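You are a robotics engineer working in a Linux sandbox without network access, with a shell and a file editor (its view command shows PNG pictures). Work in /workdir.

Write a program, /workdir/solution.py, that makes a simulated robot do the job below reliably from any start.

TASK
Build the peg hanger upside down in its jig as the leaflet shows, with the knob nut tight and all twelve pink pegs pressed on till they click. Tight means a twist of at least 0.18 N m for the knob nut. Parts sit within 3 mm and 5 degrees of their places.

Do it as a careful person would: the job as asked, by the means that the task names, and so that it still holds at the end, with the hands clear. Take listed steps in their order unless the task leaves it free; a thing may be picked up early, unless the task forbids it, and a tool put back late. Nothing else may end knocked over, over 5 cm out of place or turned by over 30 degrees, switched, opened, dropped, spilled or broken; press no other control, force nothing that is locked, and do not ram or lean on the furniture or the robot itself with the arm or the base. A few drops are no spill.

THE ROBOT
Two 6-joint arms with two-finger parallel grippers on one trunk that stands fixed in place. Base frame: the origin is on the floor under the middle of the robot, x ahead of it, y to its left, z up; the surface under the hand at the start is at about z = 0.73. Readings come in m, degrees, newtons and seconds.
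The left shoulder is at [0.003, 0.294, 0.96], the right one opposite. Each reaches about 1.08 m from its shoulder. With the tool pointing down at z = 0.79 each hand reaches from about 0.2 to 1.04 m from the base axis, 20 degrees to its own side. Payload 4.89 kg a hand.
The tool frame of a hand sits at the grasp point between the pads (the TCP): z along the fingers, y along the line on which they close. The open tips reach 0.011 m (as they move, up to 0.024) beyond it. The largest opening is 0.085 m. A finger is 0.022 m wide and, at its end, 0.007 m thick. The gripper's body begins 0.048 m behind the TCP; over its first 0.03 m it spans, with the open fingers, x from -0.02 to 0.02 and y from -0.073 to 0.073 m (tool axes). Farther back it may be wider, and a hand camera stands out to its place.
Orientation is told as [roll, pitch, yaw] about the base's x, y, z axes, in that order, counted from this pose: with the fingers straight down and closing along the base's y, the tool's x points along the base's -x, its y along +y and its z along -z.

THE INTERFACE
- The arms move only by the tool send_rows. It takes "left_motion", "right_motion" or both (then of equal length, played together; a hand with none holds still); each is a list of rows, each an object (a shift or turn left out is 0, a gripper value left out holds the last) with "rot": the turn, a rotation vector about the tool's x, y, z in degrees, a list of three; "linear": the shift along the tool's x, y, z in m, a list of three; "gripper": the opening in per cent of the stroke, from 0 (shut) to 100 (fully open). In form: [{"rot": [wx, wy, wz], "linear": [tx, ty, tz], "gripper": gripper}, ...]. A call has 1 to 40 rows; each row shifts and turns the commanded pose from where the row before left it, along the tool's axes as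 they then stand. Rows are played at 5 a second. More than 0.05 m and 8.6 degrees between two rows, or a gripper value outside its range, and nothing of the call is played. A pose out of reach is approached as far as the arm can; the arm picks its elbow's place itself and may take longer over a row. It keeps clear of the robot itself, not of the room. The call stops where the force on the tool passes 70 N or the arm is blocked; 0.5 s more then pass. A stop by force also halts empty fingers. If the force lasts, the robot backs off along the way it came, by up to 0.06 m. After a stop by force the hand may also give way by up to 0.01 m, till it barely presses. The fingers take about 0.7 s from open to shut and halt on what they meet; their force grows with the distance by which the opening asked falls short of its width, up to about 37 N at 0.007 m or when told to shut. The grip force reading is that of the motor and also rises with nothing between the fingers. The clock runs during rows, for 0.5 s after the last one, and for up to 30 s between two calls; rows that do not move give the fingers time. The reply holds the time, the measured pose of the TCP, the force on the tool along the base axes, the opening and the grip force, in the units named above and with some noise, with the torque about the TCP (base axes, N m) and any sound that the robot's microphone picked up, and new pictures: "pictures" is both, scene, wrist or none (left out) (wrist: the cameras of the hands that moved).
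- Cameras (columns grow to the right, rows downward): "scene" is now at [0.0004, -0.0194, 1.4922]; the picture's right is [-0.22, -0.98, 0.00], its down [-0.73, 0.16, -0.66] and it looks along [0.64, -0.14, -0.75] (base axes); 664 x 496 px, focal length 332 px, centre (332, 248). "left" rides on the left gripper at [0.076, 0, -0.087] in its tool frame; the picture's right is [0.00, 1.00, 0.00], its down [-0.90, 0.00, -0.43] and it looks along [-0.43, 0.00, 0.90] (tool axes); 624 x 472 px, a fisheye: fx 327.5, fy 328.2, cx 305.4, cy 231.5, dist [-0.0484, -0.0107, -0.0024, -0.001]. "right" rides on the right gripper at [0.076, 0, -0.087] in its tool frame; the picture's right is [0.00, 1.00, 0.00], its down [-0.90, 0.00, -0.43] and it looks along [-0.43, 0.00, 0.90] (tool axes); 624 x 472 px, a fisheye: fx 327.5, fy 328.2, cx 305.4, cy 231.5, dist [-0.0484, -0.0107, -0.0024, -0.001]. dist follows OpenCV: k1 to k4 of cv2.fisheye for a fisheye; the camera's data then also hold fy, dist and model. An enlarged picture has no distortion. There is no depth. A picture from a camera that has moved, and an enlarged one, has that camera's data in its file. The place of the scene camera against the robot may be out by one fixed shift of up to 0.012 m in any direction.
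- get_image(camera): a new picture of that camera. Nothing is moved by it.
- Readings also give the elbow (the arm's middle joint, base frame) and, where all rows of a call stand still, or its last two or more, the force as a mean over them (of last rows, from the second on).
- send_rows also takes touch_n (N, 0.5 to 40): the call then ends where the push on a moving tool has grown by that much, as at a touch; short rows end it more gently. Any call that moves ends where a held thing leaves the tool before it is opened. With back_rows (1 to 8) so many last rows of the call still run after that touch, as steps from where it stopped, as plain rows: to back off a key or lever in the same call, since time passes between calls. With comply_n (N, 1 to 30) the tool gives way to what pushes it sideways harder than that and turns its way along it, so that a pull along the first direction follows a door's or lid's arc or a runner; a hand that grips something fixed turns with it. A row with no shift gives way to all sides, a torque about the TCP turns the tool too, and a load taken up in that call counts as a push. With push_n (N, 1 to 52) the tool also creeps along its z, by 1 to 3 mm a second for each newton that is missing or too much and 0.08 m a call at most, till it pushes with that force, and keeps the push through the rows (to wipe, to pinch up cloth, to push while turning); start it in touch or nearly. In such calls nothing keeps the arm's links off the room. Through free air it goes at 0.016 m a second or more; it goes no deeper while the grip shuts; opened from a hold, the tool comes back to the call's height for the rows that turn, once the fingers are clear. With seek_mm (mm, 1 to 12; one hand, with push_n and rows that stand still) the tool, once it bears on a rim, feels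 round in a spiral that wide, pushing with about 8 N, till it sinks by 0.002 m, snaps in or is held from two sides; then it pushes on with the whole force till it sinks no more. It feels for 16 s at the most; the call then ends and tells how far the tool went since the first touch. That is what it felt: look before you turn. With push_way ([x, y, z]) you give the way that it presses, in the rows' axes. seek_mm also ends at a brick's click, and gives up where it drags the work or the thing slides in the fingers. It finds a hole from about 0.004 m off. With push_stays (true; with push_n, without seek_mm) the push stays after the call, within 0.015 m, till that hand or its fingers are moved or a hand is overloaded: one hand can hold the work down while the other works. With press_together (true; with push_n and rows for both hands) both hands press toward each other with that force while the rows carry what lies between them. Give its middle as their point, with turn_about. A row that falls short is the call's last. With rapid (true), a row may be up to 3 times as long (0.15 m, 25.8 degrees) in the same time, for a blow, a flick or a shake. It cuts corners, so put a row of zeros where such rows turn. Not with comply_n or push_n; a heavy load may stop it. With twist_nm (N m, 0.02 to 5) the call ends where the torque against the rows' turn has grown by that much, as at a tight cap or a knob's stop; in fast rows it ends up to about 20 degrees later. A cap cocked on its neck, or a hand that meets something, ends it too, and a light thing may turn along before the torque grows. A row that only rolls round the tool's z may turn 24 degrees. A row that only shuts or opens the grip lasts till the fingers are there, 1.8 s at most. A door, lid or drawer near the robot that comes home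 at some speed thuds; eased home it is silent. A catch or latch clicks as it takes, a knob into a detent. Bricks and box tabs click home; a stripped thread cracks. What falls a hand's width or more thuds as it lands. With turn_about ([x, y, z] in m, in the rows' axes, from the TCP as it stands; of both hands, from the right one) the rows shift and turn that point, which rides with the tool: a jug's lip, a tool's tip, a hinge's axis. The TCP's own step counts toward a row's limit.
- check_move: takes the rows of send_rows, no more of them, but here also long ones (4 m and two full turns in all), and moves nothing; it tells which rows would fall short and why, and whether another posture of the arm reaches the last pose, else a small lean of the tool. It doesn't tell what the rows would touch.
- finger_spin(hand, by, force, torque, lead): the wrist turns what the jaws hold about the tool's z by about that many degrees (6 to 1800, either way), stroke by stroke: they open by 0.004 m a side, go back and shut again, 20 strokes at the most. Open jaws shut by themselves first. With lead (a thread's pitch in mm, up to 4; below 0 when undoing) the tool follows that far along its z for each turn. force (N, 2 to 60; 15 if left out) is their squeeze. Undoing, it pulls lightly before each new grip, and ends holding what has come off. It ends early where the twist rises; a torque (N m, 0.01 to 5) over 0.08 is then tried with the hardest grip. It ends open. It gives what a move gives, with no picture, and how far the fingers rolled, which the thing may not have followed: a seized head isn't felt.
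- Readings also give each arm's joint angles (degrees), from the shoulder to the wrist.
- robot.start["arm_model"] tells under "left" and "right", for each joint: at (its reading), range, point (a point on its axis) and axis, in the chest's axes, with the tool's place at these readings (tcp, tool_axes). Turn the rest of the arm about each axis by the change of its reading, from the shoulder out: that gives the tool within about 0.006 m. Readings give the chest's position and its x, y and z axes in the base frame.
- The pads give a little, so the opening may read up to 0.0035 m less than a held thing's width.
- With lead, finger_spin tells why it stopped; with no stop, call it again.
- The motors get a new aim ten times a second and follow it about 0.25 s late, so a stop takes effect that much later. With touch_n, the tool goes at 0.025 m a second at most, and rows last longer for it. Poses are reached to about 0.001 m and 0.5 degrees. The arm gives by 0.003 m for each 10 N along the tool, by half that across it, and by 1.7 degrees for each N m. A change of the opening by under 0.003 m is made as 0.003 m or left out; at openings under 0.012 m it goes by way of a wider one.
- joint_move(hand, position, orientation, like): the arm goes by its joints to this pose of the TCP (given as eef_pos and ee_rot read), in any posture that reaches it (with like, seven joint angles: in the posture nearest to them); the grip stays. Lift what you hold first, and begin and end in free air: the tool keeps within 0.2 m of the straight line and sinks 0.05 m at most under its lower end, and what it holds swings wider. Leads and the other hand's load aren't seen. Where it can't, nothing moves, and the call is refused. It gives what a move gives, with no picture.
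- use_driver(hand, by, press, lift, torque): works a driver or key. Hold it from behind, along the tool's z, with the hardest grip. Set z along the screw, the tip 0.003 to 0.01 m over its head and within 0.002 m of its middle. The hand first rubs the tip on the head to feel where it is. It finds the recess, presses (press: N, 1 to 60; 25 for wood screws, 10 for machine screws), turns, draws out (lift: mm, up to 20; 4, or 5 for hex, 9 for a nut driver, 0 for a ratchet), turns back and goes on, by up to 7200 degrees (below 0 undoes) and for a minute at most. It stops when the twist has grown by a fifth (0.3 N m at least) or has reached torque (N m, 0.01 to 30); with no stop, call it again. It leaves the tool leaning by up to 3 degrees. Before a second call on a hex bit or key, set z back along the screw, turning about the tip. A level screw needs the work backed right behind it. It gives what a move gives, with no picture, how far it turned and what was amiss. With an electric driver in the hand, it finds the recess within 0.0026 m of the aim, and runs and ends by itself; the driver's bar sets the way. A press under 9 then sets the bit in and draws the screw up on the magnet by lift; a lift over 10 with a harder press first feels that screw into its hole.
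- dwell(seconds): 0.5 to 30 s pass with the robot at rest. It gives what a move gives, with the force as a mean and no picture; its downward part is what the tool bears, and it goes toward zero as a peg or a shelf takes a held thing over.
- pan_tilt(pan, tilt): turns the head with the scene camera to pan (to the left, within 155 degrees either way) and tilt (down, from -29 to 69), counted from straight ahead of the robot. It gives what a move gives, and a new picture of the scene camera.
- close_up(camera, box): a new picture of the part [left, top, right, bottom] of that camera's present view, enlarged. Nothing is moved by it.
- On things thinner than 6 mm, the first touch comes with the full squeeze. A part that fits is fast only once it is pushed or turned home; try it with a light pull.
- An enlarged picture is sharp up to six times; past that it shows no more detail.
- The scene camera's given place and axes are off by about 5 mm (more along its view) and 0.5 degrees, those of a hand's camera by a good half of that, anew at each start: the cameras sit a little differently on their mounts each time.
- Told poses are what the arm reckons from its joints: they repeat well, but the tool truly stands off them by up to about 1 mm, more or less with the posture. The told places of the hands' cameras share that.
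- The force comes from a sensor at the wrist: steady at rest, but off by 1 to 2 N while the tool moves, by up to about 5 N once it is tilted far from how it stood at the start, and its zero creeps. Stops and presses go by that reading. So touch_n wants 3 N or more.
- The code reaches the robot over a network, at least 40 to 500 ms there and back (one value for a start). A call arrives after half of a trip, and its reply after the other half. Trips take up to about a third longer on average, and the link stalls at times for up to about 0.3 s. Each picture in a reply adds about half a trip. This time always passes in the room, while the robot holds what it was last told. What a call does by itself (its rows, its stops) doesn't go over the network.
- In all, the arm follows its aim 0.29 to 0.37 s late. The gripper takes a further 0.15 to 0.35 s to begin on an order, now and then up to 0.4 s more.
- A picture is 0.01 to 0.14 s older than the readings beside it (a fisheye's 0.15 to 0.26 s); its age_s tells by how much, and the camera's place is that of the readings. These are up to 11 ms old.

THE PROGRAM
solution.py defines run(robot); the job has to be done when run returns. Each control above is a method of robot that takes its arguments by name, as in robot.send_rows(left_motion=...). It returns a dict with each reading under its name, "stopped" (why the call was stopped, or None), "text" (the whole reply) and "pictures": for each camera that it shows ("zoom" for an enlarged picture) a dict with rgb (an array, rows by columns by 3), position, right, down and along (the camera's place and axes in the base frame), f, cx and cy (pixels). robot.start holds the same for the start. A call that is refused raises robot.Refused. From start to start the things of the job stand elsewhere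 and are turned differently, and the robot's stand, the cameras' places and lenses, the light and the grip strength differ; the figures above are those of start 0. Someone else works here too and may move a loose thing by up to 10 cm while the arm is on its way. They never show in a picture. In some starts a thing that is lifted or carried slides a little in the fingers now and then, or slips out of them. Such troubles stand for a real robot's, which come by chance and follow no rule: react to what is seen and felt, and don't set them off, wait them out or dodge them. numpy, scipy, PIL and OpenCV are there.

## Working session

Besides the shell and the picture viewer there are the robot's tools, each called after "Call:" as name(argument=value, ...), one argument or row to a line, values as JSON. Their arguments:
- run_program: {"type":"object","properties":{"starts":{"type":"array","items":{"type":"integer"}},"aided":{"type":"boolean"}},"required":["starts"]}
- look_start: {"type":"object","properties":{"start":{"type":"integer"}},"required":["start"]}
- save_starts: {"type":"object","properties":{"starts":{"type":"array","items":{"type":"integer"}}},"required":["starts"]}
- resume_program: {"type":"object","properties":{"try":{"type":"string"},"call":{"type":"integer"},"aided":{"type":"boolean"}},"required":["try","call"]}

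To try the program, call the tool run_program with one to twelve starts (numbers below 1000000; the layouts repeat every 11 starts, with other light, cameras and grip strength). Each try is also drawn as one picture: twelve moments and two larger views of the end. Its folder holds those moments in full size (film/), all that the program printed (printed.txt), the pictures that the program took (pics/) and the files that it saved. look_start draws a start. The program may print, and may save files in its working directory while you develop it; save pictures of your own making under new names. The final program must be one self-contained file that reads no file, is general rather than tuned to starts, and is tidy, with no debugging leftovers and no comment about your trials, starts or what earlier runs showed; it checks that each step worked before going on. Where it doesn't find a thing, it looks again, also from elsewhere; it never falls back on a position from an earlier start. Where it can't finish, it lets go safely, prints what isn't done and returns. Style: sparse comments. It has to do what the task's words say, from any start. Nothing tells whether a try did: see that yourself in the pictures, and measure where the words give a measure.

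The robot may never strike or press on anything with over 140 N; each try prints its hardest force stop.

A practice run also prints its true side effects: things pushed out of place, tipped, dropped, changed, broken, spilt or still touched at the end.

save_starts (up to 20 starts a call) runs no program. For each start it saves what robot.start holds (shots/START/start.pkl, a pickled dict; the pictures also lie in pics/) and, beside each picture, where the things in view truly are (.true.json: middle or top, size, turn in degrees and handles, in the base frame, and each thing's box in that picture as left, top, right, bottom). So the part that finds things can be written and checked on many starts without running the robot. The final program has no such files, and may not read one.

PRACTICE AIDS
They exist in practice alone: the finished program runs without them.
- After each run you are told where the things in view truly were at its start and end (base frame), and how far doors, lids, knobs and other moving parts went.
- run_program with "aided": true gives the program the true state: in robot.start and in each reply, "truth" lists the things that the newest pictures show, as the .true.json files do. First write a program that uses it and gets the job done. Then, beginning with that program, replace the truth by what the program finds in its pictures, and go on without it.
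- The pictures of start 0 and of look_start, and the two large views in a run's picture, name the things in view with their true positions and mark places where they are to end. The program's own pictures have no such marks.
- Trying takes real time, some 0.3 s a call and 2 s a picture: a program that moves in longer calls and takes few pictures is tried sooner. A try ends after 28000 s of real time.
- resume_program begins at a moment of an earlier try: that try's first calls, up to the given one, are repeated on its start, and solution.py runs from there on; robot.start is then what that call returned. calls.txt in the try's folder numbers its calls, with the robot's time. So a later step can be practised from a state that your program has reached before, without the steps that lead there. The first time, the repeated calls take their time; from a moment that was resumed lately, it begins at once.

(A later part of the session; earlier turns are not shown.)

View /workdir/runs/038_start72/film.png

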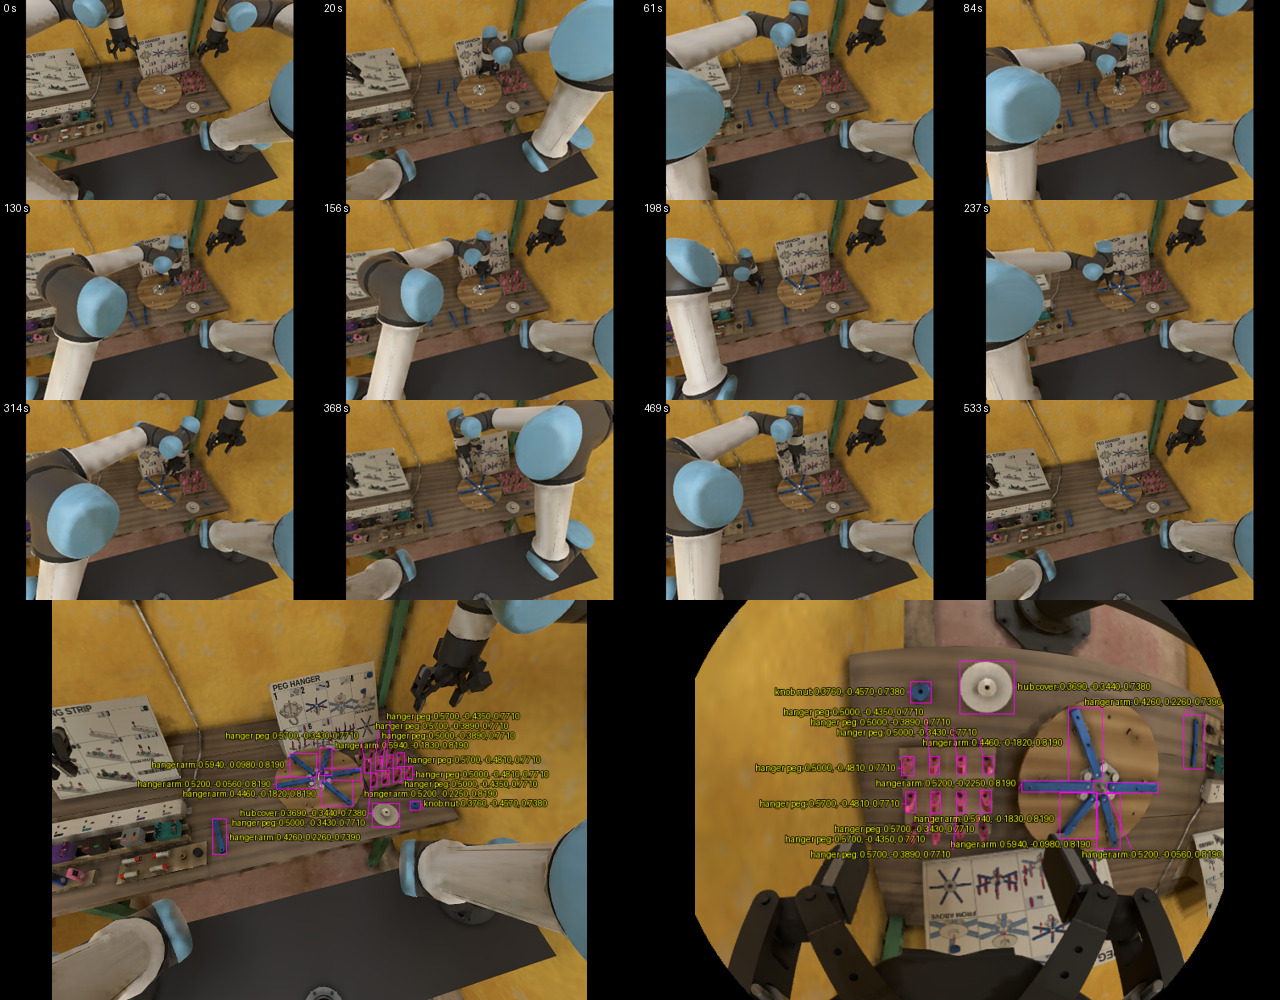

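View /workdir/runs/038_start75/film.png

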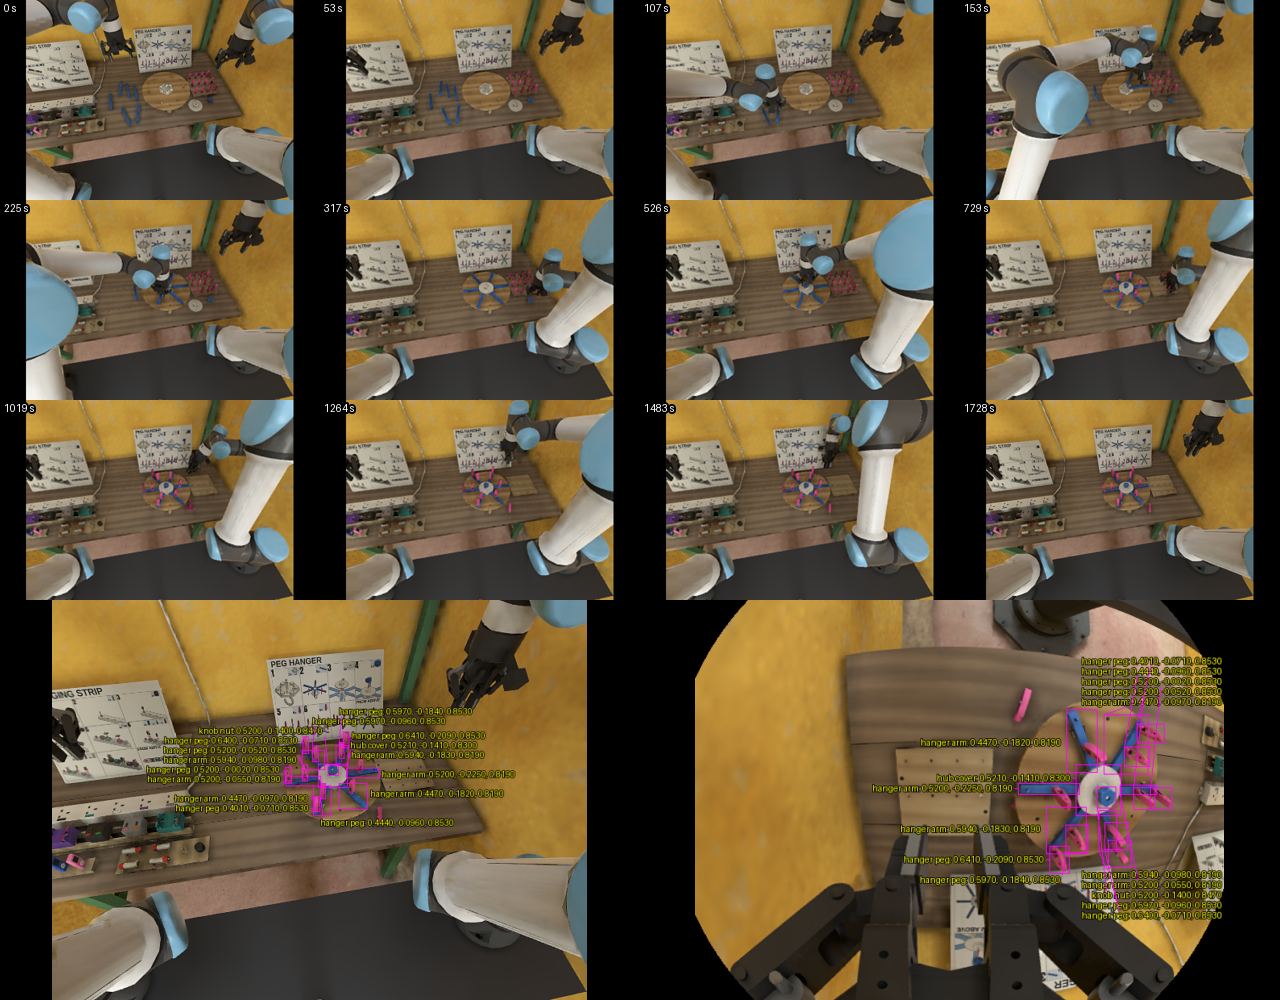

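```bash
cd /workdir && sed -n 520,1036p solution.py
```

```text
    return [points[at] for at in peaks(score * whole, 41, 0.1)[:3]]


def bench_end(view, bench):
    """How far to the right of the jig the bench top ends; infinite where no end is in view."""
    ys = np.arange(0.38, 0.75, 2 * MM)
    points = apply(bench, grid(np.arange(-0.15, 0.25, 5 * MM), -ys, 0))
    slope = ndimage.gaussian_filter1d(view.sample(points), 3, axis=1, order=1) * view.frames(points)[..., None]
    step = 7.5 * norm(np.median(slope, 0))
    return ys[step.argmax()] if step.max() > 0.2 else np.inf


def leaflet_place(view, bench):
    """The pose behind the jig at which the leaflet's outline best parts pale from dark."""
    spokes = LEAFLET.edges[0][::40] - LEAFLET.centre
    poses = [bench @ upright((x, y, 0), yaw) for x, y, yaw
             in product(np.arange(0.1, 0.4, 0.015), np.arange(-0.3, 0.3, 0.015), range(-32, 33, 4))]
    inside, outside = (view.sample(np.array([apply(pose, LEAFLET.centre + scale * spokes) for pose in poses]))
                       for scale in (0.92, 1.08))
    return poses[np.clip(inside - outside, -0.6, 0.6)[..., 2].mean(1).argmax()]


def solve_mount(mount, hub, sightings):
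    """The camera's mount and the hub's pose from pairs of a tool pose and the hub in the camera's frame."""
    def unpack(x):
        return mount @ shift(x[:3] * MM) @ turn(x[3:6]), hub @ upright((x[6] * MM, x[7] * MM, 0), x[8])

    def errors(x):
        camera, place = unpack(x)
        return np.ravel([(unit(apply(inv(tool @ camera) @ place, HUB.corners)) - unit(apply(seen, HUB.corners)))
                         * norm(seen[:3, 3]) / MM for tool, seen in sightings])

    result = least_squares(errors, np.zeros(9), loss='soft_l1', f_scale=0.3)
    return *unpack(result.x), np.sqrt(np.mean(result.fun ** 2)) * MM


def colour_mask(view, colour):
    tint = view.levels @ np.float32(TINTS[colour])
    if colour == 'white':
        return tint > np.median(tint[:len(tint) * 2 // 3]) + 0.55
    return tint > {'blue': 0.15, 'pink': 0.4}[colour]


def silhouettes(view, things):
    mask = np.zeros(view.rgb.shape[:2], np.uint8)
    for thing in things:
        for solid in thing.shape.solids:
            corners = apply(thing.pose, solid.corners)
            if view.frames(corners).any():
                cv2.fillConvexPoly(mask, cv2.convexHull(view.project(corners).round().astype(np.int32)), 1)
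    return cv2.dilate(mask, np.ones((5, 5), np.uint8)) > 0


def blobs(view, colour, known):
    """The pixels of each patch of that colour which the known things do not account for."""
    labels, _ = ndimage.label(colour_mask(view, colour))
    labels[silhouettes(view, known)] = 0
    sizes = np.bincount(labels.ravel())
    return [np.argwhere(labels == k)[:, ::-1] for k in np.flatnonzero(sizes > 60) if k]


def standing_pegs(views, feet, things):
    """Those of a grid of foot points over which a peg's height is pink in every view."""
    score, count = np.ones(feet.shape[:2]), 0
    for view in views:
        pink = np.mean([view.sample(feet + z * MM * Z) @ TINTS['pink'] > 0.3 for z in range(14, 63, 8)], 0)
        shown = view.shows(feet.reshape(-1, 3) + 0.02 * Z, things).reshape(pink.shape)
        score, count = np.where(shown, np.minimum(score, pink), score), count + shown
    score = ndimage.gaussian_filter(score ** 3 * (count > 1), 2)
    return [feet[at] for at in peaks(score, 11, 0.25)]


def laid(kind, rest, place, yaw):
    """The pose of a part that lies on one of its sides, its length along the yaw, its middle over the place."""
    pose = rest @ shift(-kind.centre)
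    corners = apply(pose, kind.corners)
    length, width, _ = np.ptp(corners, axis=0)
    return upright(place, yaw + 90 * (width > length)) @ raised(pose, -corners[:, 2].min())


def ways_to_lie(kind, place, yaw):
    yaws = {0: [0], 60: [0, 30, 90, 120, 180, 270]}.get(kind.period, [0, 180])
    return [laid(kind, rest, place, yaw + extra) for rest in kind.rests for extra in yaws]


# Moving

CAMERA_MOUNT = shift(0.076, 0, -0.087) @ turn(Y, -25.5) @ turn(Z, 90)
UPPER_ARM, FOREARM, WRIST_OFFSET, WRIST_LINK, TOOL_LENGTH = 0.425, 0.392, 0.134, 0.1, 0.242
LIMB_ROOM = 0.072


class Hand:
    def __init__(self, robot, name):
        self.robot, self.name, self.reply = robot, name, robot.start
        self.side = 1 if name == 'left' else -1
        self.base = np.add(robot.start['chest position'], robot.start['arm_model'][name]['point'][0])
        self.lens = robot.start['pictures'][name]
        self.mount, self.offset = CAMERA_MOUNT, np.zeros(3)
        self.load, self.load_width, self.sounds, self.failures = None, 0.0, '', []
        self.settle()

    def settle(self):
        self.aim, self.landings = self.pose, 1

    def read(self, key):
        return np.array(self.reply[f'{self.name}_{key}'])

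    @property
    def width(self):
        return float(self.read('width'))

    @property
    def pose(self):
        T = shift(self.read('eef_pos') + self.offset)
        T[:3, :3] = Rotation.from_euler('xyz', self.read('ee_rot'), degrees=True).as_matrix()
        return T @ DOWN

    @property
    def body(self):
        return Thing(gripper(self.width), self.pose)

    def posture(self, T):
        """The arm's pan, the wrist's roll, the places of the wrist's joints, and whether the arm can do that."""
        z = T[:3, 2]
        wrist = T[:3, 3] - TOOL_LENGTH * z - self.base
        pan = np.arctan2(wrist[1], wrist[0]) + self.side * np.arcsin(min(1, WRIST_OFFSET / norm(wrist[:2])))
        across = np.array([-np.sin(pan), np.cos(pan), 0])
        link = unit(cross(z, across))
        middle = wrist - WRIST_LINK * link
        end = middle + self.side * WRIST_OFFSET * across
        roll = np.degrees(np.arctan2(link @ T[:3, 1], -link @ T[:3, 0]))
        able = 0.17 < norm(end) < 0.8 and end[0] > 0.1 and abs(roll) < 170 and abs(z @ across) < 0.88
        return np.degrees(pan), roll, self.base + [wrist, middle, end], able

    def limbs(self, T):
        """Points along the middle of the hand and of the arm's links; None where the arm cannot do that."""
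        pan, _, joints, able = self.posture(T)
        if able:
            reach, across = joints[-1] - self.base, heading(pan + 90)
            lift = np.arccos((UPPER_ARM ** 2 - FOREARM ** 2 + reach @ reach) / (2 * UPPER_ARM * norm(reach)))
            elbow = self.base + UPPER_ARM * apply(turn(-across, np.degrees(lift)), unit(reach))
            chain = np.vstack([apply(T, [self.mount[:3, 3], -0.08 * Z]), joints, elbow,
                               [elbow, self.base] - self.side * WRIST_OFFSET * across])
            return np.vstack(np.linspace(chain[:-1], chain[1:], 7, axis=1))

    def failed_at(self, T):
        return sum(alike(T, failure, 0.03, 25) for failure in self.failures) > 1

    def path(self, start, target, step=0.04):
        (lean0, yaw0), (lean1, yaw1) = lean_and_yaw(start), lean_and_yaw(target)
        (pan0, roll0, *_), (pan1, roll1, *_) = self.posture(start), self.posture(target)
        within_range = (pan1 - pan0) - (roll1 - roll0)
        yaw = within_range + wrap(yaw1 - yaw0 - within_range)
        way = target[:3, 3] - start[:3, 3]
        count = max(1, int(np.ceil(max(norm(way) / step, (abs(yaw) + norm(lean1 - lean0)) / 8.3))))
        return [tool_pose(start[:3, 3] + s * way, yaw0 + s * yaw, lean0 + s * (lean1 - lean0))
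                for s in np.arange(1, count + 1) / count]

    def route(self, corners, step):
        return [pose for start, target in zip(corners, corners[1:]) for pose in self.path(start, target, step)]

    def call(self, control, **arguments):
        try:
            self.reply = control(**arguments)
        except self.robot.Refused as refusal:
            raise Setback(f'a move was refused: {refusal}') from refusal
        self.sounds += str(self.reply.get('heard', ''))

    def send(self, rows, **options):
        self.call(self.robot.send_rows, **{self.name + '_motion': rows}, **options)
        halted = bool(self.reply['stopped']) or 'out of reach' in self.reply['text']
        if halted or 'push_n' in options:
            self.settle()
        if self.load and ('left the tool' in self.reply['text'] or self.width < 0.5 * self.load_width):
            kind, self.load = self.load.shape, None
            raise Setback(f'the {kind.name} slipped out of the fingers')
        return not halted

    def follow(self, poses, opening=None, **options):
        """True at the last pose, False at a touch or press that was asked for."""
        while poses:
            batch, poses = poses[:40], poses[40:]
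            steps = [inv(a) @ b for a, b in zip([self.aim] + batch, batch)]
            rows = [{'linear': step[:3, 3].tolist(), 'rot': rotvec(step).tolist()} for step in steps]
            if opening is not None:
                rows[0]['gripper'] = 100 * opening / 0.085
            self.aim = batch[-1]
            if not self.send(rows, **options):
                if not options:
                    raise Setback(f'the {self.name} hand did not get through')
                return False
        if not options and norm(self.read('contact_force')) < 4:
            # After a stop the commanded pose is known only roughly; the landings scatter about it.
            error = inv(self.aim) @ self.pose
            self.aim = self.aim @ shift(error[:3, 3] / self.landings) @ turn(rotvec(error) / self.landings)
            self.landings = min(self.landings + 1, 6)
        return True

    def move(self, *targets, step=0.04, rest=0, **options):
        return self.follow(self.route([self.aim, *targets, *targets[-1:] * rest], step), **options)

    def press(self, force, poses=None, **options):
        self.follow(poses or [self.aim] * 12, push_n=force, push_way=(-Z @ self.aim[:3, :3]).tolist(), **options)

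    def heard_snap(self):
        return 'snap' in self.sounds or 'click' in self.sounds

    def spin(self, **options):
        self.call(self.robot.finger_spin, hand=self.name, **options)
        self.settle()
        return abs(float(self.reply['fingers rolled']))

    def grip(self, opening):
        self.load = None
        self.send([{'gripper': 100 * min(opening / 0.085, 1)}])

    def look(self):
        picture = self.robot.get_image(camera=self.name)['pictures'][self.name]
        return View(picture, self.pose @ self.mount, [self.body])

    def zoom(self, points, margin=8 * MM):
        return close_up(self.robot, self.name, View(self.lens, self.pose @ self.mount, [self.body]), points, margin)


def close_up(robot, camera, wide, points, margin):
    pixels = wide.project(points[:, None] + margin * np.vstack([np.eye(3), -np.eye(3)])).reshape(-1, 2)
    low = np.clip(pixels.min(0), 0, wide.size - 21)
    high = np.clip(pixels.max(0), low + 20, wide.size - 1)
    picture = robot.close_up(camera=camera, box=[int(v) for v in (*low, *high)])['pictures']['zoom']
    return View(picture, wide.pose, wide.blockers)


# The bench: what stands where, and how the hands get about on it

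FLAT, FREE = (15, 15, 0.6, 0.3, 0.3, 20), (20, 20, 10, 10, 10, 25)
SURE, CERTAIN, SIGHT = 0.55, 0.72, 0.27
# How a camera goes round a place: its distance to the side, its height, and the angle between its views.
HIGH, CLOSE, LOW = (0.1, 0.33, 110), (0.1, 0.19, 75), (0.2, 0.15, 35)


class Seat(Thing):
    """A part's place on the hanger. Once it is filled, its pose is that of the part as seen."""

    def __init__(self, kind, base, offset):
        super().__init__(kind, base.pose @ offset)
        self.base, self.offset, self.filled = base, offset, False

    @property
    def target(self):
        return self.base.pose @ self.offset

    def accepts(self, pose):
        off, middle = inv(self.target) @ pose, self.shape.centre
        angle = norm(rotvec(off)) if self.shape.period > 60 else tilt(off)
        return norm(apply(off, middle) - middle) < 2.5 * MM and angle < 3.5

    def note(self, pose):
        self.pose = upright((*pose[:2, 3], self.target[2, 3]), bearing(pose[:, 0]))


class Bench:
    def __init__(self, robot):
        self.robot = robot
        self.left, self.right = self.hands = [Hand(robot, 'left'), Hand(robot, 'right')]
        self.jig, self.bounds, self.rack, self.loose, self.seats, self.spots = [], [], [], [], [], []
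        self.hub = self.frame = self.leaflet = self.busy = self.last_place = None
        self.end, self.front, self.border = np.inf, np.inf, 0.41

    def things(self, but=None):
        parts = self.loose + [seat for seat in self.seats if seat.filled]
        return self.jig + self.bounds + self.rack + [part for part in parts if part is not but]

    def lay_out(self, hub):
        self.hub = Thing(HUB, hub)
        self.frame = upright(hub[:3, 3] - JIG_HEIGHT * Z, wrap(bearing(hub[:, 0]) - 30, 60))
        self.jig = [Thing(DISC, hub), Thing(FITTINGS, hub), Thing(LEGS, self.frame),
                    *(Thing(GUIDES, hub @ turn(Z, angle)) for angle in range(0, 360, 60))]
        self.bounds = [Thing(TOP, self.frame), Thing(NEIGHBOUR, self.frame @ shift(0, self.border, 0)),
                       Thing(BACKDROP, self.frame), Thing(WALL, self.frame @ shift(0, -min(self.end, 0.75), 0)),
                       Thing(EASEL, shift(hub[:3, 3]) @ self.leaflet)]

    def screens(self, but=None):
        return [thing for thing in self.things(but)
                if thing.shape is not FITTINGS and thing not in self.bounds + self.rack]

    def from_hub(self, place):
        return (place - self.hub.pose[:3, 3]) * (1, 1, 0)

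    def hands_for(self, place):
        return self.hands if self.from_hub(place)[1] > 0 else self.hands[::-1]

    def parking(self, side):
        return tool_pose((0.42, 0.4 * side, self.frame[2, 3] + 0.4))

    def reaches(self, hand, pose):
        """Whether the arm gets there clear of the parked arm and, from the wrist up, of all things."""
        other = self.right if hand is self.left else self.left
        limbs, parked = hand.limbs(pose), other.limbs(self.parking(other.side))
        return (limbs is not None and norm(limbs[:, None] - parked).min() > 2.2 * LIMB_ROOM
                and not collides(limbs[norm(limbs - pose[:3, 3]) > 0.2], self.things(), LIMB_ROOM))

    def clear(self, hand, poses, points, things, margin):
        return (not any(collides(apply(pose, points), things, margin) for pose in poses)
                and all(self.reaches(hand, pose) for pose in poses))

    def find_way(self, hand, goal, opening=None):
        """The corners of a way up, across at the lowest height that is clear, and down to the goal."""
        points = np.vstack([gripper(hand.width).skin, hand.load.skin if hand.load else gripper(opening or 0).skin])
        start, things = hand.aim, self.things()
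        low, high = sorted((start[2, 3], goal[2, 3]))
        heights = np.r_[np.arange(high, high + 0.26, 0.012), np.arange(high, low, -0.03)]
        places = self.hub.centre, self.hub.centre + 0.2 * hand.side * Y
        detours = [[], *([tool_pose(place, yaw)] for place in places for yaw in (0, 90, -90))]
        for margin, detour, height in product((10 * MM, 2 * MM), detours, heights):
            corners = [raised(pose, max(height - pose[2, 3], 0)) for pose in (start, *detour, goal)]
            legs = hand.route(corners, 0.015)
            if self.clear(hand, legs[::-4] + legs, points, things, margin):
                return [*corners, goal]

    def travel(self, hand, goal, opening=None):
        if self.busy not in (hand, None):
            self.park(self.busy)
        self.busy, way = hand, self.find_way(hand, goal, opening)
        if not way:
            raise Setback(f'the {hand.name} hand has no clear way')
        return hand.move(*way, opening=opening, rest=2)

    def park(self, hand):
        self.busy = hand
        self.travel(hand, self.parking(hand.side))
        self.busy = None

    def aim_camera(self, hand, eye, target, yaw=None):
        """Brings the hand's camera to the eye, or as near as it can, with the target in view."""
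        wanted = lean_and_yaw(hand.aim)[1] if yaw is None else yaw
        options = []
        for pull, extra in product((0, 0.04, 0.08, 0.14), range(-180, 180, 30)):
            place = eye - pull * unit(self.from_hub(eye)) + pull * Z / 2
            lean = swing((tool_pose(place, wanted + extra) @ turn(Y, -10))[:3, 2], target - place)
            lean = unit(lean) * max(norm(lean) - 8, 0)
            pose = tool_pose(place, wanted + extra, lean) @ shift(-hand.mount[:3, 3])
            options.append((norm(lean) + 0.3 * abs(extra) + 600 * pull, pose))
        for _, pose in sorted(options, key=lambda option: option[0]):
            if self.clear(hand, [pose], gripper(hand.width).skin, self.things(), 20 * MM) and self.find_way(hand, pose):
                return self.travel(hand, pose)
        return False

    def circle(self, place, stance):
        """Yields the nearer hand each time that its camera has come to another side of the place."""
        (distance, height, spread), hand = stance, self.hands_for(place)[0]
        for angle in bearing(self.from_hub(place)) + np.array([-spread, 0, spread]):
            eye = place + distance * heading(angle) + height * Z
            if self.aim_camera(hand, eye, place, -90 * hand.side if stance is HIGH else None):
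                yield hand

    def find_jig(self):
        reply, level = self.robot.start, 0.73 + JIG_HEIGHT
        for pan, head_tilt in ((None, None), (0, 55), (-35, 50), (35, 50), (0, 35)):
            if pan is not None:
                reply = self.robot.pan_tilt(pan=pan, tilt=head_tilt)
            wide = View(reply['pictures']['scene'])
            for place in jig_places(wide, level):
                view = close_up(self.robot, 'scene', wide, place[None], 0.12)
                guesses = [upright(place, yaw) for yaw in (0, 15, 30, 45)]
                score, hub = best_fit(HUB, guesses, [view], FLAT, 14 * MM)
                guess = leaflet_place(wide, shift(place - JIG_HEIGHT * Z))
                likeness, leaflet = best_fit(LEAFLET, [guess], [wide], (15, 15, 0.1, 0.01, 0.3, 20), 14 * MM,
                                             [Thing(DISC, hub), self.left.body, self.right.body], pivot=0 * Z)
                if score > SURE and likeness > 0.6 * SURE:
                    self.leaflet = upright(leaflet[:3, 3] - hub[:3, 3], bearing(leaflet[:, 0]))
                    self.lay_out(hub)
                    self.end = min(bench_end(wide, self.frame), bench_end(View(self.right.lens), self.frame))
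                    return self.lay_out(hub)
        raise Stuck('the jig was not found')

    def sight_hub(self, hand, hub, yaws=(0,), margin=15 * MM):
        view = hand.zoom(apply(hub, HUB.corners), margin)
        guesses = [hub @ turn(Z, yaw) for yaw in yaws]
        score, seen = best_fit(HUB, guesses, [view], (25, 25, 12, 1, 1, 20), margin)
        if score < SURE:
            raise Setback('the hub was not recognised')
        return seen

    def calibrate(self, hand):
        """Finds the hub by sight and touch, and with it how the camera sits on the hand."""
        place = self.hub.pose[:3, 3]
        self.travel(hand, tool_pose(place + 0.2 * Z), opening=0)
        seen = self.sight_hub(hand, self.hub.pose, (0, 20, -20), 40 * MM)
        sightings = [(hand.pose, inv(hand.pose @ hand.mount) @ seen)]
        hub = upright(seen[:3, 3], bearing(seen[:, 0]))
        board = tool_pose(apply(hub, 0.095 * heading(-30)))
        hand.move(raised(board, tip_reach(0) + 0.03))
        if hand.move(board, step=0.003, touch_n=5):
            raise Setback('the jig was not felt')
        hub[2, 3] = hand.pose[2, 3] - tip_reach(0)
        hand.move(raised(hand.aim, 0.06), opening=0.085)
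        for offset, yaw in (((0.03, 0.06, 0.09), 0), ((0.03, -0.06, 0.09), 0),
                            (0.08 * Z, 115 * hand.side), (0.08 * Z, -115 * hand.side)):
            hand.move(tool_pose(hub[:3, 3] + offset, yaw), rest=2)
            sightings.append((hand.pose, inv(hand.pose @ hand.mount) @ self.sight_hub(hand, hub)))
        mount, hub, error = solve_mount(hand.mount, hub, sightings)
        if error > 0.6 * MM:
            raise Setback('the views of the hub disagree')
        hand.mount = mount
        return hub

    def level_of(self, view, pixels):
        """Where a patch of pixels lies: on the jig if it covers that, else on the bench."""
        points = view.on_level(pixels, self.hub.pose[2, 3] + 0.008)
        if norm(self.from_hub(points.mean(0))) > JIG_RADIUS:
            points = view.on_level(pixels, self.frame[2, 3] + 0.008)
        return points

    def within_reach(self, place):
        x, y, z = apply(inv(self.frame), place)
        return abs(x) < 0.36 and -self.end < y < WORK_REACH and 0 < z < JIG_HEIGHT + 0.06

    def stock(self, kind):
        return [part for part in self.loose if part.shape is kind]

    def missing(self, kind):
        return sum(seat.shape is kind and not seat.filled for seat in self.seats) - len(self.stock(kind))

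    def witnesses(self, part, views):
        screens = self.screens(part)
        return [view for view in views if view.shows(part.skin, screens).mean() > 0.35
                and norm((view.eye - part.centre)[:2]) < SIGHT + 0.05]

    def admit(self, kind, fits, least, views):
        for score, pose in sorted(fits, key=lambda pair: -pair[0]):
            part = Thing(kind, pose)
            core = (part.skin + 2 * part.centre) / 3
            if (score > least and self.missing(kind) > 0 and self.within_reach(part.centre)
                    and len(self.witnesses(part, views)) > 1
                    and not collides(core, self.screens() + self.bounds[-1:], 0)):
                self.loose.append(part)
                self.make_room(part)

    def make_room(self, part):
        """The neighbouring workplace begins no nearer than a finger's room beyond the part."""
        self.border = max(self.border, apply(inv(self.frame), part.skin)[:, 1].max() + 0.022)
        self.bounds[1].pose = self.frame @ shift(0, self.border, 0)

    def standing_fits(self, views, spot):
        span = np.arange(-0.22, 0.22, 2 * MM)
        feet = standing_pegs(views, grid(span, span, 0) + (*spot[:2], self.frame[2, 3]), self.jig[:1])
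        return [best_fit(PEG, [upright(foot + 6 * MM * Z, yaw) for yaw in (90, 45, 0, -45)], views,
                         (5, 5, 6, 0.03, 0.03, 20), 5 * MM, self.screens()) for foot in feet]

    def lying_fits(self, views, kind, spot):
        found = []
        for view in views:
            known = [thing for thing in self.things() + [self.hub] if thing.shape.colour == kind.colour]
            for pixels in blobs(view, kind.colour, known):
                points = self.level_of(view, pixels)
                place = points.mean(0) - 0.008 * Z
                spread, axes = np.linalg.eigh(np.cov(points[:, :2].T))
                fresh = all(score < 0.8 or norm(apply(pose, kind.centre) - points.mean(0)) > 0.01
                            for score, pose in found)
                if (fresh and self.within_reach(points.mean(0)) and norm((place - spot)[:2]) < SIGHT
                        and 0.22 < np.sqrt(spread[1]) / kind.radius < 0.8):
                    along = np.append(axes[:, 1], 0)
                    unseen = kind.radius - np.ptp(points @ along) / 2
                    guesses = [pose for slide in ((0, unseen, -unseen) if unseen > 8 * MM else (0,))
                               for pose in ways_to_lie(kind, place + slide * along, bearing(along))]
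                    found.append(self.likeliest(kind, guesses, views, 14 * MM))
        return found

    def likeliest(self, kind, guesses, views, reach, but=None):
        """The best of the guesses. In doubt, a part rests on the bench or on the jig, and stands upright."""
        def judge(shape, pose, *seen):
            gaps = apply(pose, shape.corners)[:, 2].min() - self.frame[2, 3] - np.array([0, JIG_HEIGHT])
            return agreement(shape, pose, *seen) - np.interp(abs(gaps).min(), (MM, 4 * MM), (0, 0.08))

        screens = self.screens(but)
        score, pose = best_fit(kind, guesses, views, FREE, reach, screens, judge)
        standing = [guess for guess in guesses if tilt(guess) < 1]
        level = best_fit(kind, standing, views, FLAT, reach, screens, judge) if standing else (0, pose)
        return level if level[0] > score - 0.04 else (score, pose)

    def survey(self, spot, stance=HIGH):
        """Looks at a stretch of the bench and brings the list of loose parts up to date."""
        views = [hand.look() for hand in self.circle(spot, stance)]
        for part in list(self.loose):
            near = self.witnesses(part, views)
            if near and max(agreement(part.shape, part.pose, [view], self.screens(part)) for view in near) < 0.8 * SURE:
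                self.loose.remove(part)
        standing = self.standing_fits(views, spot) if self.missing(PEG) > 0 else []
        self.admit(PEG, standing, CERTAIN, views)
        for kind in (ARM, COVER, NUT, PEG):
            if self.missing(kind) > 0:
                self.admit(kind, self.lying_fits(views, kind, spot) + standing * (kind is PEG), SURE, views)

    def search(self, kind):
        """Looks all round the jig, from above and then from low down, till a part of that kind turns up."""
        for (stance, distance), angle in product(((HIGH, 0.25), (LOW, 0.13), (CLOSE, 0.28)),
                                                 (45, 90, 140, 180, -140, -90, -45)):
            self.survey(apply(self.frame, distance * heading(angle) * (0.75, 1, 0)), stance)
            if self.stock(kind):
                return self.stock(kind)
        raise Stuck(f'no {kind.name} was found')

    def take_stock(self):
        """Notes the rack under the standing pegs, and the other parts' places as room to put things down."""
        top = self.frame[2, 3]
        feet = np.array([part.pose[:3, 3] for part in self.loose if part.shape is PEG and tilt(part.pose) < 5
                         and part.pose[2, 3] > top + 5 * MM])
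        if len(feet) > 2:
            feet[:, 2] = np.median(feet[:, 2])
            board = [foot / MM + corner for foot in apply(inv(self.frame), feet)
                     for corner in product((-20, 20), (-20, 20), (-20, 0))]
            self.rack = [Thing(Shape(Solid(board)), self.frame), *(Thing(STUD, shift(foot)) for foot in feet)]
        self.spots = [np.array([*part.centre[:2], top]) for part in self.loose if part.shape is not PEG]
        self.front = min(thing.skin[:, 0].min() for thing in self.loose + self.jig)
```

```bash
cd /workdir && sed -n 1036,1340p solution.py
```

```text
# The job

LEANS = (0, 10, -10, 20, -20, 30, -30, 34, -34, 38, -38, 46, -46, 54, -54, 62, -62)
RELEASE = 5 * MM
THINKING_TIME, TRIES_PER_PART = 25, 16
NUT_TWIST, THREAD_PITCH, NUT_TRAVEL = 0.3, 1.25, 7.5 * MM


class Grasp:
    """A way to take a part. The skew is how the closing pads move it."""

    def __init__(self, hand, part, pose, width, cost, skew=np.eye(4)):
        self.hand, self.part, self.pose, self.width, self.cost = hand, part, pose, width, cost
        self.held, self.square = inv(pose) @ skew @ part.pose, np.allclose(skew, np.eye(4))
        self.opening = self.entry = self.exit = self.seat = self.target = None


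def lean_of(pose):
    return 180 - tilt(pose)


def apart_from(part, things):
    return [thing for thing in things if not collides(part.skin, [thing], 2 * MM)]


def turned_ways(kind, pose):
    return [pose @ turn(Z, yaw) for yaw in range(0, 360, kind.period if kind.period > 60 else 30)]


class Job(Bench):
    tight, deadline, intent = False, np.inf, None

    def grasps(self, hand, part, most_lean=90, holds=None, skews=(0,)):
        kind = part.shape
        if kind is COVER and tilt(part.pose) > 170:
            yield from self.rim_grasps(hand, part)
            return
        ledge = apply(part.pose, kind.corners)[:, 2].min() + kind.ledge
        for (point, way, width, cost), side, angle in product(holds or kind.holds, (1, -1), skews):
            skew = pivoted(apply(part.pose, point), Z, angle)
            closing = (skew @ part.pose)[:3, :3] @ way * side
            if abs(closing[2]) > 0.7:
                continue
            level = tool_pose(apply(part.pose, point), bearing(closing) - 90, swing(closing * (1, 1, 0), closing))
            pads = np.vstack([solid.corners for solid in gripper(width).solids[:2]])
            floor = max(ledge, level[2, 3] - 4 * MM) if tilt(part.pose) > 45 else ledge
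            for lean in (lean for lean in LEANS if abs(lean) < most_lean):
                pose = level @ turn(Y, lean) @ shift(0, 0, kind.depth - tip_reach(width))
                pose = raised(pose, max(0, floor - apply(pose, pads)[:, 2].min()))
                _, roll, _, able = hand.posture(pose)
                if able and not hand.failed_at(pose):
                    hole_unseen = kind is ARM and side < 0
                    yield Grasp(hand, part, pose, width, cost + lean_of(pose) + abs(angle) + 8 * hole_unseen
                                + 0.01 * abs(roll) + 40 * (hand is not self.hands_for(part.centre)[0]), skew)

    def pinches(self, hand, part):
        """Grasps anywhere along a lying peg, and at a slant to it."""
        if part.shape is PEG and tilt(part.pose) > 45:
            for grasp in self.grasps(hand, part, 55, PEG_PINCHES, range(-60, 61, 15)):
                if 6 * MM < apply(inv(grasp.held), tip_reach(grasp.width) * Z)[2] < 54 * MM:
                    yield grasp

    def rim_grasps(self, hand, part):
        """Grasps of an upturned cover with one finger slid under its rim."""
        fingers = gripper(17 * MM).skin
        for way, side in product(range(0, 360, 15), (90, -90)):
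            edge = apply(part.pose, part.local(part.pose[:3, 3] + 0.037 * heading(way)) * (1, 1, 0))
            hinge = heading(way + 90)
            pose = tool_pose(edge - 2 * MM * Z, way + side, 54 * hinge) @ shift(0, 0, 2 * MM - tip_reach(0))
            grasp = Grasp(hand, part, pose, 3.5 * MM, 40 * (hand is not self.hands_for(edge)[0]),
                          pivoted(edge, hinge, -36))
            grasp.opening, grasp.exit = 17 * MM, [raised(pose, 0.07)]
            grasp.entry = [shift(0.025 * heading(way) + rise * Z) @ pose for rise in (0.03, 0)]
            way_in = hand.route([*grasp.exit, raised(grasp.entry[0], 0.06), *grasp.entry, pose, *grasp.exit], 0.012)
            if not hand.failed_at(pose) and self.clear(hand, [raised(step, 4 * MM) for step in way_in], fingers,
                                                       self.things(part), 3 * MM):
                yield grasp

    def way_out(self, hand, pose, *checks):
        """Two corners of the shortest way to where the hand can rise; a check is points, things and a margin."""
        def free(start, end):
            poses = hand.path(start, end, 0.012)
            return (not any(collides(apply(step, points), *rest) for step in poses for points, *rest in checks)
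                    and all(self.reaches(hand, step) for step in poses))

        starts = [shift(rise) @ pose for rise in (0.022 * Z, 0.009 * Z, -0.018 * pose[:3, 2], 0.003 * Z)]
        for start in starts:
            if free(pose, start) and free(start, raised(start, 0.12)):
                return [start, start]
        outward, righting = bearing(self.from_hub(pose[:3, 3])), unit(swing(Z, -pose[2, :3]))
        lanes = [(start, start, 0.011 * heading(outward + angle), turn(righting, rate)) for start in starts
                 if free(pose, start) for rate in (0, 2.5) for angle in sorted(range(-150, 181, 30), key=abs)]
        for _ in range(15):
            lanes = [(start, shift(way) @ end @ roll, way, roll) for start, end, way, roll in lanes
                     if free(end, shift(way) @ end @ roll)]
            for start, end, way, _ in lanes:
                if all(free(foot, raised(foot, 0.12)) for foot in (shift(-way / 2) @ end, end)):
                    return [start, end]

    def find_access(self, grasp, but=None):
        """Finds an opening for the grasp, a way in, and a way out with the part."""
        hand, part, others = grasp.hand, grasp.part, self.things(but or grasp.part)
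        shut, start = gripper(grasp.width).skin, raised(grasp.pose, 3 * MM)
        if grasp.exit or not self.clear(hand, [start], shut, others, 3 * MM):
            return bool(grasp.exit)
        for grasp.opening in grasp.width + MM * np.array((18, 8) if grasp.square else (18, 30, 45, 60)):
            fingers = gripper(grasp.opening).skin
            if not collides(apply(start, fingers), [part, *others], 3 * MM):
                way = self.way_out(hand, grasp.pose, (fingers, others, 3 * MM), (fingers, [part], MM))
                if way:
                    grasp.entry, load = way[::-1], apply(grasp.held, part.shape.skin)
                    grasp.exit = self.way_out(hand, grasp.pose, (load, apart_from(part, others), 0),
                                              (shut, others, 3 * MM), (load, others, -4 * MM))
                    break
        return bool(grasp.exit)

    def placings(self, hand, held, width, targets, most_lean, but=None):
        """Those of the targets (cost, pose, seat) that the hand can set the held part into, the cheapest first."""
        options, roll, things = [], hand.posture(hand.aim)[1], self.things(but)
        pegs = [seat for seat in self.seats if seat.filled and seat.shape is PEG]
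        tools = np.reshape([pose for _, pose, _ in targets], (-1, 4, 4)) @ inv(held)
        for k in np.flatnonzero(angle_between(tools[:, :3, 2], -Z) <= most_lean):
            (cost, pose, _), tool = targets[k], tools[k]
            unseen = hidden(pose[None, :3, 3] + 0.012 * Z, (tool @ hand.mount)[:3, 3] + 0.02 * Z, pegs)[0]
            options.append((cost + lean_of(tool) + 0.03 * abs(hand.posture(tool)[1] - roll) + 20 * unseen, k))
        fingers = gripper(width + 2 * RELEASE).skin
        for _, k in sorted(options)[:150]:
            way = [raised(tools[k], height * MM) for height in (3, 20, 40, 70)]
            if not hand.failed_at(tools[k]) and self.clear(hand, way, fingers, things, 3 * MM):
                yield targets[k][1:]

    def seat_targets(self, seats, part):
        """Far seats come first, so that later parts are not carried across filled ones."""
        strays = [other for other in self.loose if other is not part]
        return [(-60 * norm(seat.centre - part.centre), pose, seat) for seat in seats
                if not collides(seat.skin, strays, 2 * MM) for pose in turned_ways(seat.shape, seat.target)]

    def crowded(self, points, margin, but=None):
        return collides(points, [thing for thing in self.things(but) if thing.shape is not TOP], margin)

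    def spot_targets(self, kind, rest, place, but=None):
        """Ways to put the part down on a free stretch of the bench, where it is easier to take."""
        spots = [spot for spot in self.spots if norm(self.from_hub(spot)) > JIG_RADIUS + 0.085]
        poses = [laid(kind, way, spot, yaw)
                 for spot, way, yaw in product(spots, turned_ways(kind, rest), range(0, 360, 30))]
        drops = (6, 13) if kind.topples and tilt(rest) else (0,)
        return [(100 * norm(pose[:3, 3] - place) + 10 * drop, raised(pose, drop * MM), None) for pose in poses
                if not self.crowded(apply(pose, kind.skin), 22 * MM, but) for drop in drops]

    def moves(self, parts, seats, aims, but=None, source=None):
        """Grasps, each with a target; an aim is a way to rest (None for a seat) and the most that the tool leans."""
        kind = seats[0].shape
        grasps = [grasp for part in parts for hand in self.hands for grasp in (source or self.grasps)(hand, part)]
        grasps.sort(key=lambda grasp: grasp.cost + 30 * norm(self.from_hub(grasp.part.centre)))
        accessible = lru_cache(None)(self.find_access)

        @lru_cache(None)
        def targets(part, aim):
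            rest = aims[aim][0]
            if rest is None:
                return self.seat_targets(seats, part)
            return self.spot_targets(kind, rest, part.centre, but or part)

        for aim, (rest, most_lean) in enumerate(aims):
            ups = np.array([way[2, :3] for way in turned_ways(kind, np.eye(4) if rest is None else rest)])
            for grasp in grasps:
                lean = max(lean_of(grasp.pose), angle_between(ups, -grasp.held[2, :3]).min())
                if lean <= most_lean and process_time() < self.deadline and accessible(grasp, but):
                    ends = self.placings(grasp.hand, grasp.held, grasp.width, targets(grasp.part, aim), most_lean,
                                         but or grasp.part)
                    for grasp.target, grasp.seat in islice(ends, 30):
                        yield grasp

    def hemmed_in(self, part, most_lean, but=None):
        return not any(self.find_access(grasp, but)
                       for hand in self.hands for grasp in self.grasps(hand, part, most_lean))

    def touches(self, part):
        """Poses that set shut finger tips on top of the part, the most upright and the squarest first."""
        pads, tops = np.vstack([solid.corners for solid in gripper(0).solids[:2]]), []
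        for share in (0, 0.35, -0.35) + (0.58, -0.58, 0.72, -0.72) * (part.shape is not PEG):
            point = part.centre + share * part.shape.radius * part.length
            under = part.skin[norm((part.skin - point)[:, :2]) < 0.011, 2]
            on_a_pin = part.shape is ARM and tilt(part.pose) < 10 and np.ptp(under) > 15 * MM
            tops += [np.array([*point[:2], under.max()])] * (not on_a_pin)
        for lean, askew, top, hand in product((0, 15, 27, 33, 39, 46, 54, 62), (0, 20, -20, 40, -40), tops,
                                              self.hands_for(part.centre)):
            for way, yaw in product(range(0, 360, 15), (askew, askew + 180)[:1 + bool(lean)]):
                pose = tool_pose(0 * Z, way + yaw, lean * heading(way + 90))
                corners = apply(pose, pads)
                lowest = corners[corners[:, 2] < corners[:, 2].min() + MM].mean(0)
                yield Grasp(hand, part, shift(top - lowest) @ pose, 0, lean)

    def drags(self, part, most_lean):
        """Ways to draw a hemmed-in part to where it can be gripped."""
        if not self.hemmed_in(part, most_lean):
            return
        others, fingers = self.things(part), gripper(0).skin
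        apart = apart_from(part, others)

        def frees(pull):
            swept = np.vstack([part.skin + share * pull[:3, 3] + 2 * MM * Z for share in np.arange(0, 1.1, 0.04)])
            short = Thing(part.shape, shift(0.8 * pull[:3, 3]) @ part.pose)
            return (swept[:, 0].min() >= min(self.front, part.skin[:, 0].min()) and not collides(swept, apart, 2 * MM)
                    and not collides(swept, others, -1.5 * MM) and not self.hemmed_in(short, most_lean, part))

        ways, distances = map(heading, bearing(self.frame[:, 0]) + np.arange(0, 360, 15)), np.arange(0.05, 0.27, 0.03)
        pulls = [pull for way in ways for pull in islice(filter(frees, map(shift, np.outer(distances, way))), 1)]
        pulls.sort(key=lambda pull: norm(pull[:3, 3]))
        for grasp in self.touches(part) if pulls else ():
            hand, over = grasp.hand, raised(grasp.pose, 5 * MM)
            if self.clear(hand, [over, grasp.pose], fingers, others, 2 * MM) and not hand.failed_at(grasp.pose):
                for pull in pulls:
                    way = hand.path(pull @ over, over, 0.012)
                    way += [raised(pose, -5 * MM) for pose in way]
                    way += [raised(pull @ over, height) for height in (0, 0.02, 0.05, 0.1)]
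                    if self.clear(hand, way, fingers, others, 2 * MM):
                        grasp.opening, grasp.entry, grasp.target = 0, [pull @ over, over], pull @ part.pose
                        yield grasp

    def plan(self, parts, seats, gentle_only=False):
        """A move that takes a part to a seat, or else sets it upright, or else lets the next move do so."""
        kind = seats[0].shape
        seating = [(None, 32)]
        righting, steep = ([(rest, lean) for rest in kind.rests[:1] + kind.topples] for lean in (51, 64))

        def shifts(*leans, source=None):
            aims = [(rest, lean) for lean in leans for rest in kind.rests if 89 < tilt(rest) < 91]
            for grasp in self.moves(parts, seats, aims, source=source):
                if any(self.moves([Thing(kind, grasp.target)], seats, righting, grasp.part)):
                    yield grasp

        in_the_open = [part for part in parts if not self.crowded(part.skin, 15 * MM, part)]
        gentle = [self.moves(parts, seats, seating), self.moves(in_the_open, seats, righting), shifts(21, 39)]
        bold = [self.moves(parts, seats, righting), shifts(39, 55, source=self.pinches),
                *(self.drags(part, lean) for lean in (16, 39) for part in parts),
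                shifts(51), self.moves(parts, seats, steep + [(None, 56)]), shifts(64)]
        for options in gentle if gentle_only else gentle + bold:
            self.deadline = process_time() + THINKING_TIME
            self.intent, self.deadline = next(options, None), np.inf
            if self.intent:
                return self.intent
        self.last_place = parts[0].centre
        raise Setback(f'no way was found to take the {kind.name}')

    def study(self, part):
        """Looks closely, from several sides, at a part that may lie in any way."""
        kind, covered = part.shape, hidden(part.skin, part.centre + Z, self.jig[:1]).any()
        views = [hand.zoom(part.skin, 20 * MM) for hand in self.circle(part.centre, LOW if covered else CLOSE)]
        if not views:
            return SURE
        place = np.array([*part.centre[:2], part.skin[:, 2].min()])
        guesses = [part.pose, *ways_to_lie(kind, place, bearing(part.length))]
        score, part.pose = self.likeliest(kind, guesses, views, 10 * MM, part)
        return score

    def glance(self, hand, part):
        """Checks from where the hand is that the part is still there, and sharpens its pose."""
        kind, view, screens = part.shape, hand.zoom(part.skin), self.screens(part)
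        if view.shows(part.skin, screens).mean() < 0.3:
            return SURE
        standing = tilt(part.pose) < 1
        guesses = [part.pose @ turn(Z, yaw) for yaw in {0, standing * kind.period / 2}]
        score, pose = best_fit(kind, guesses, [view], FLAT, 7 * MM, screens)
        if standing or not alike(pose, part.pose, 1.5 * MM, 3):
            part.pose = pose
        return score

    def confirm(self, part, score):
        self.last_place = part.centre
        if score < SURE:
            self.loose.remove(part)
            raise Setback(f'the {part.shape.name} is not where it was')

    def choose(self, seats):
        """Parts that have fallen over or onto the jig come first, if they can be taken yet."""
        parts = self.stock(seats[0].shape) or self.search(seats[0].shape)
        for part in parts:
            on_jig = part.centre[2] > self.hub.centre[2]
            if on_jig or tilt(part.pose) > 3:
                self.confirm(part, self.study(part))
                with suppress(Setback):
                    return self.plan([part], seats, gentle_only=not on_jig)
        return self.plan(parts, seats)

    def approach(self, seats):
        """Brings a hand over the next part, and returns the grasp once a fresh picture bears it out."""
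        grasp = self.choose(seats)
        for _ in range(3):
            self.travel(grasp.hand, raised(grasp.entry[0], 0.04), grasp.opening)
            pose = grasp.part.pose
            self.confirm(grasp.part, self.glance(grasp.hand, grasp.part))
            if grasp.part.pose is pose:
                return grasp
            former, grasp = grasp, self.plan([grasp.part], seats)
            if grasp.hand is former.hand and alike(former.entry[0], grasp.entry[0], 0.01, 20):
                return grasp
        self.travel(grasp.hand, raised(grasp.entry[0], 0.04), grasp.opening)
        return grasp

    def back_out(self, grasp, trouble):
        grasp.hand.grip(grasp.opening)
        grasp.hand.move(*grasp.entry[::-1], step=0.01)
        raise Setback(f'the {grasp.part.shape.name} {trouble}')
```

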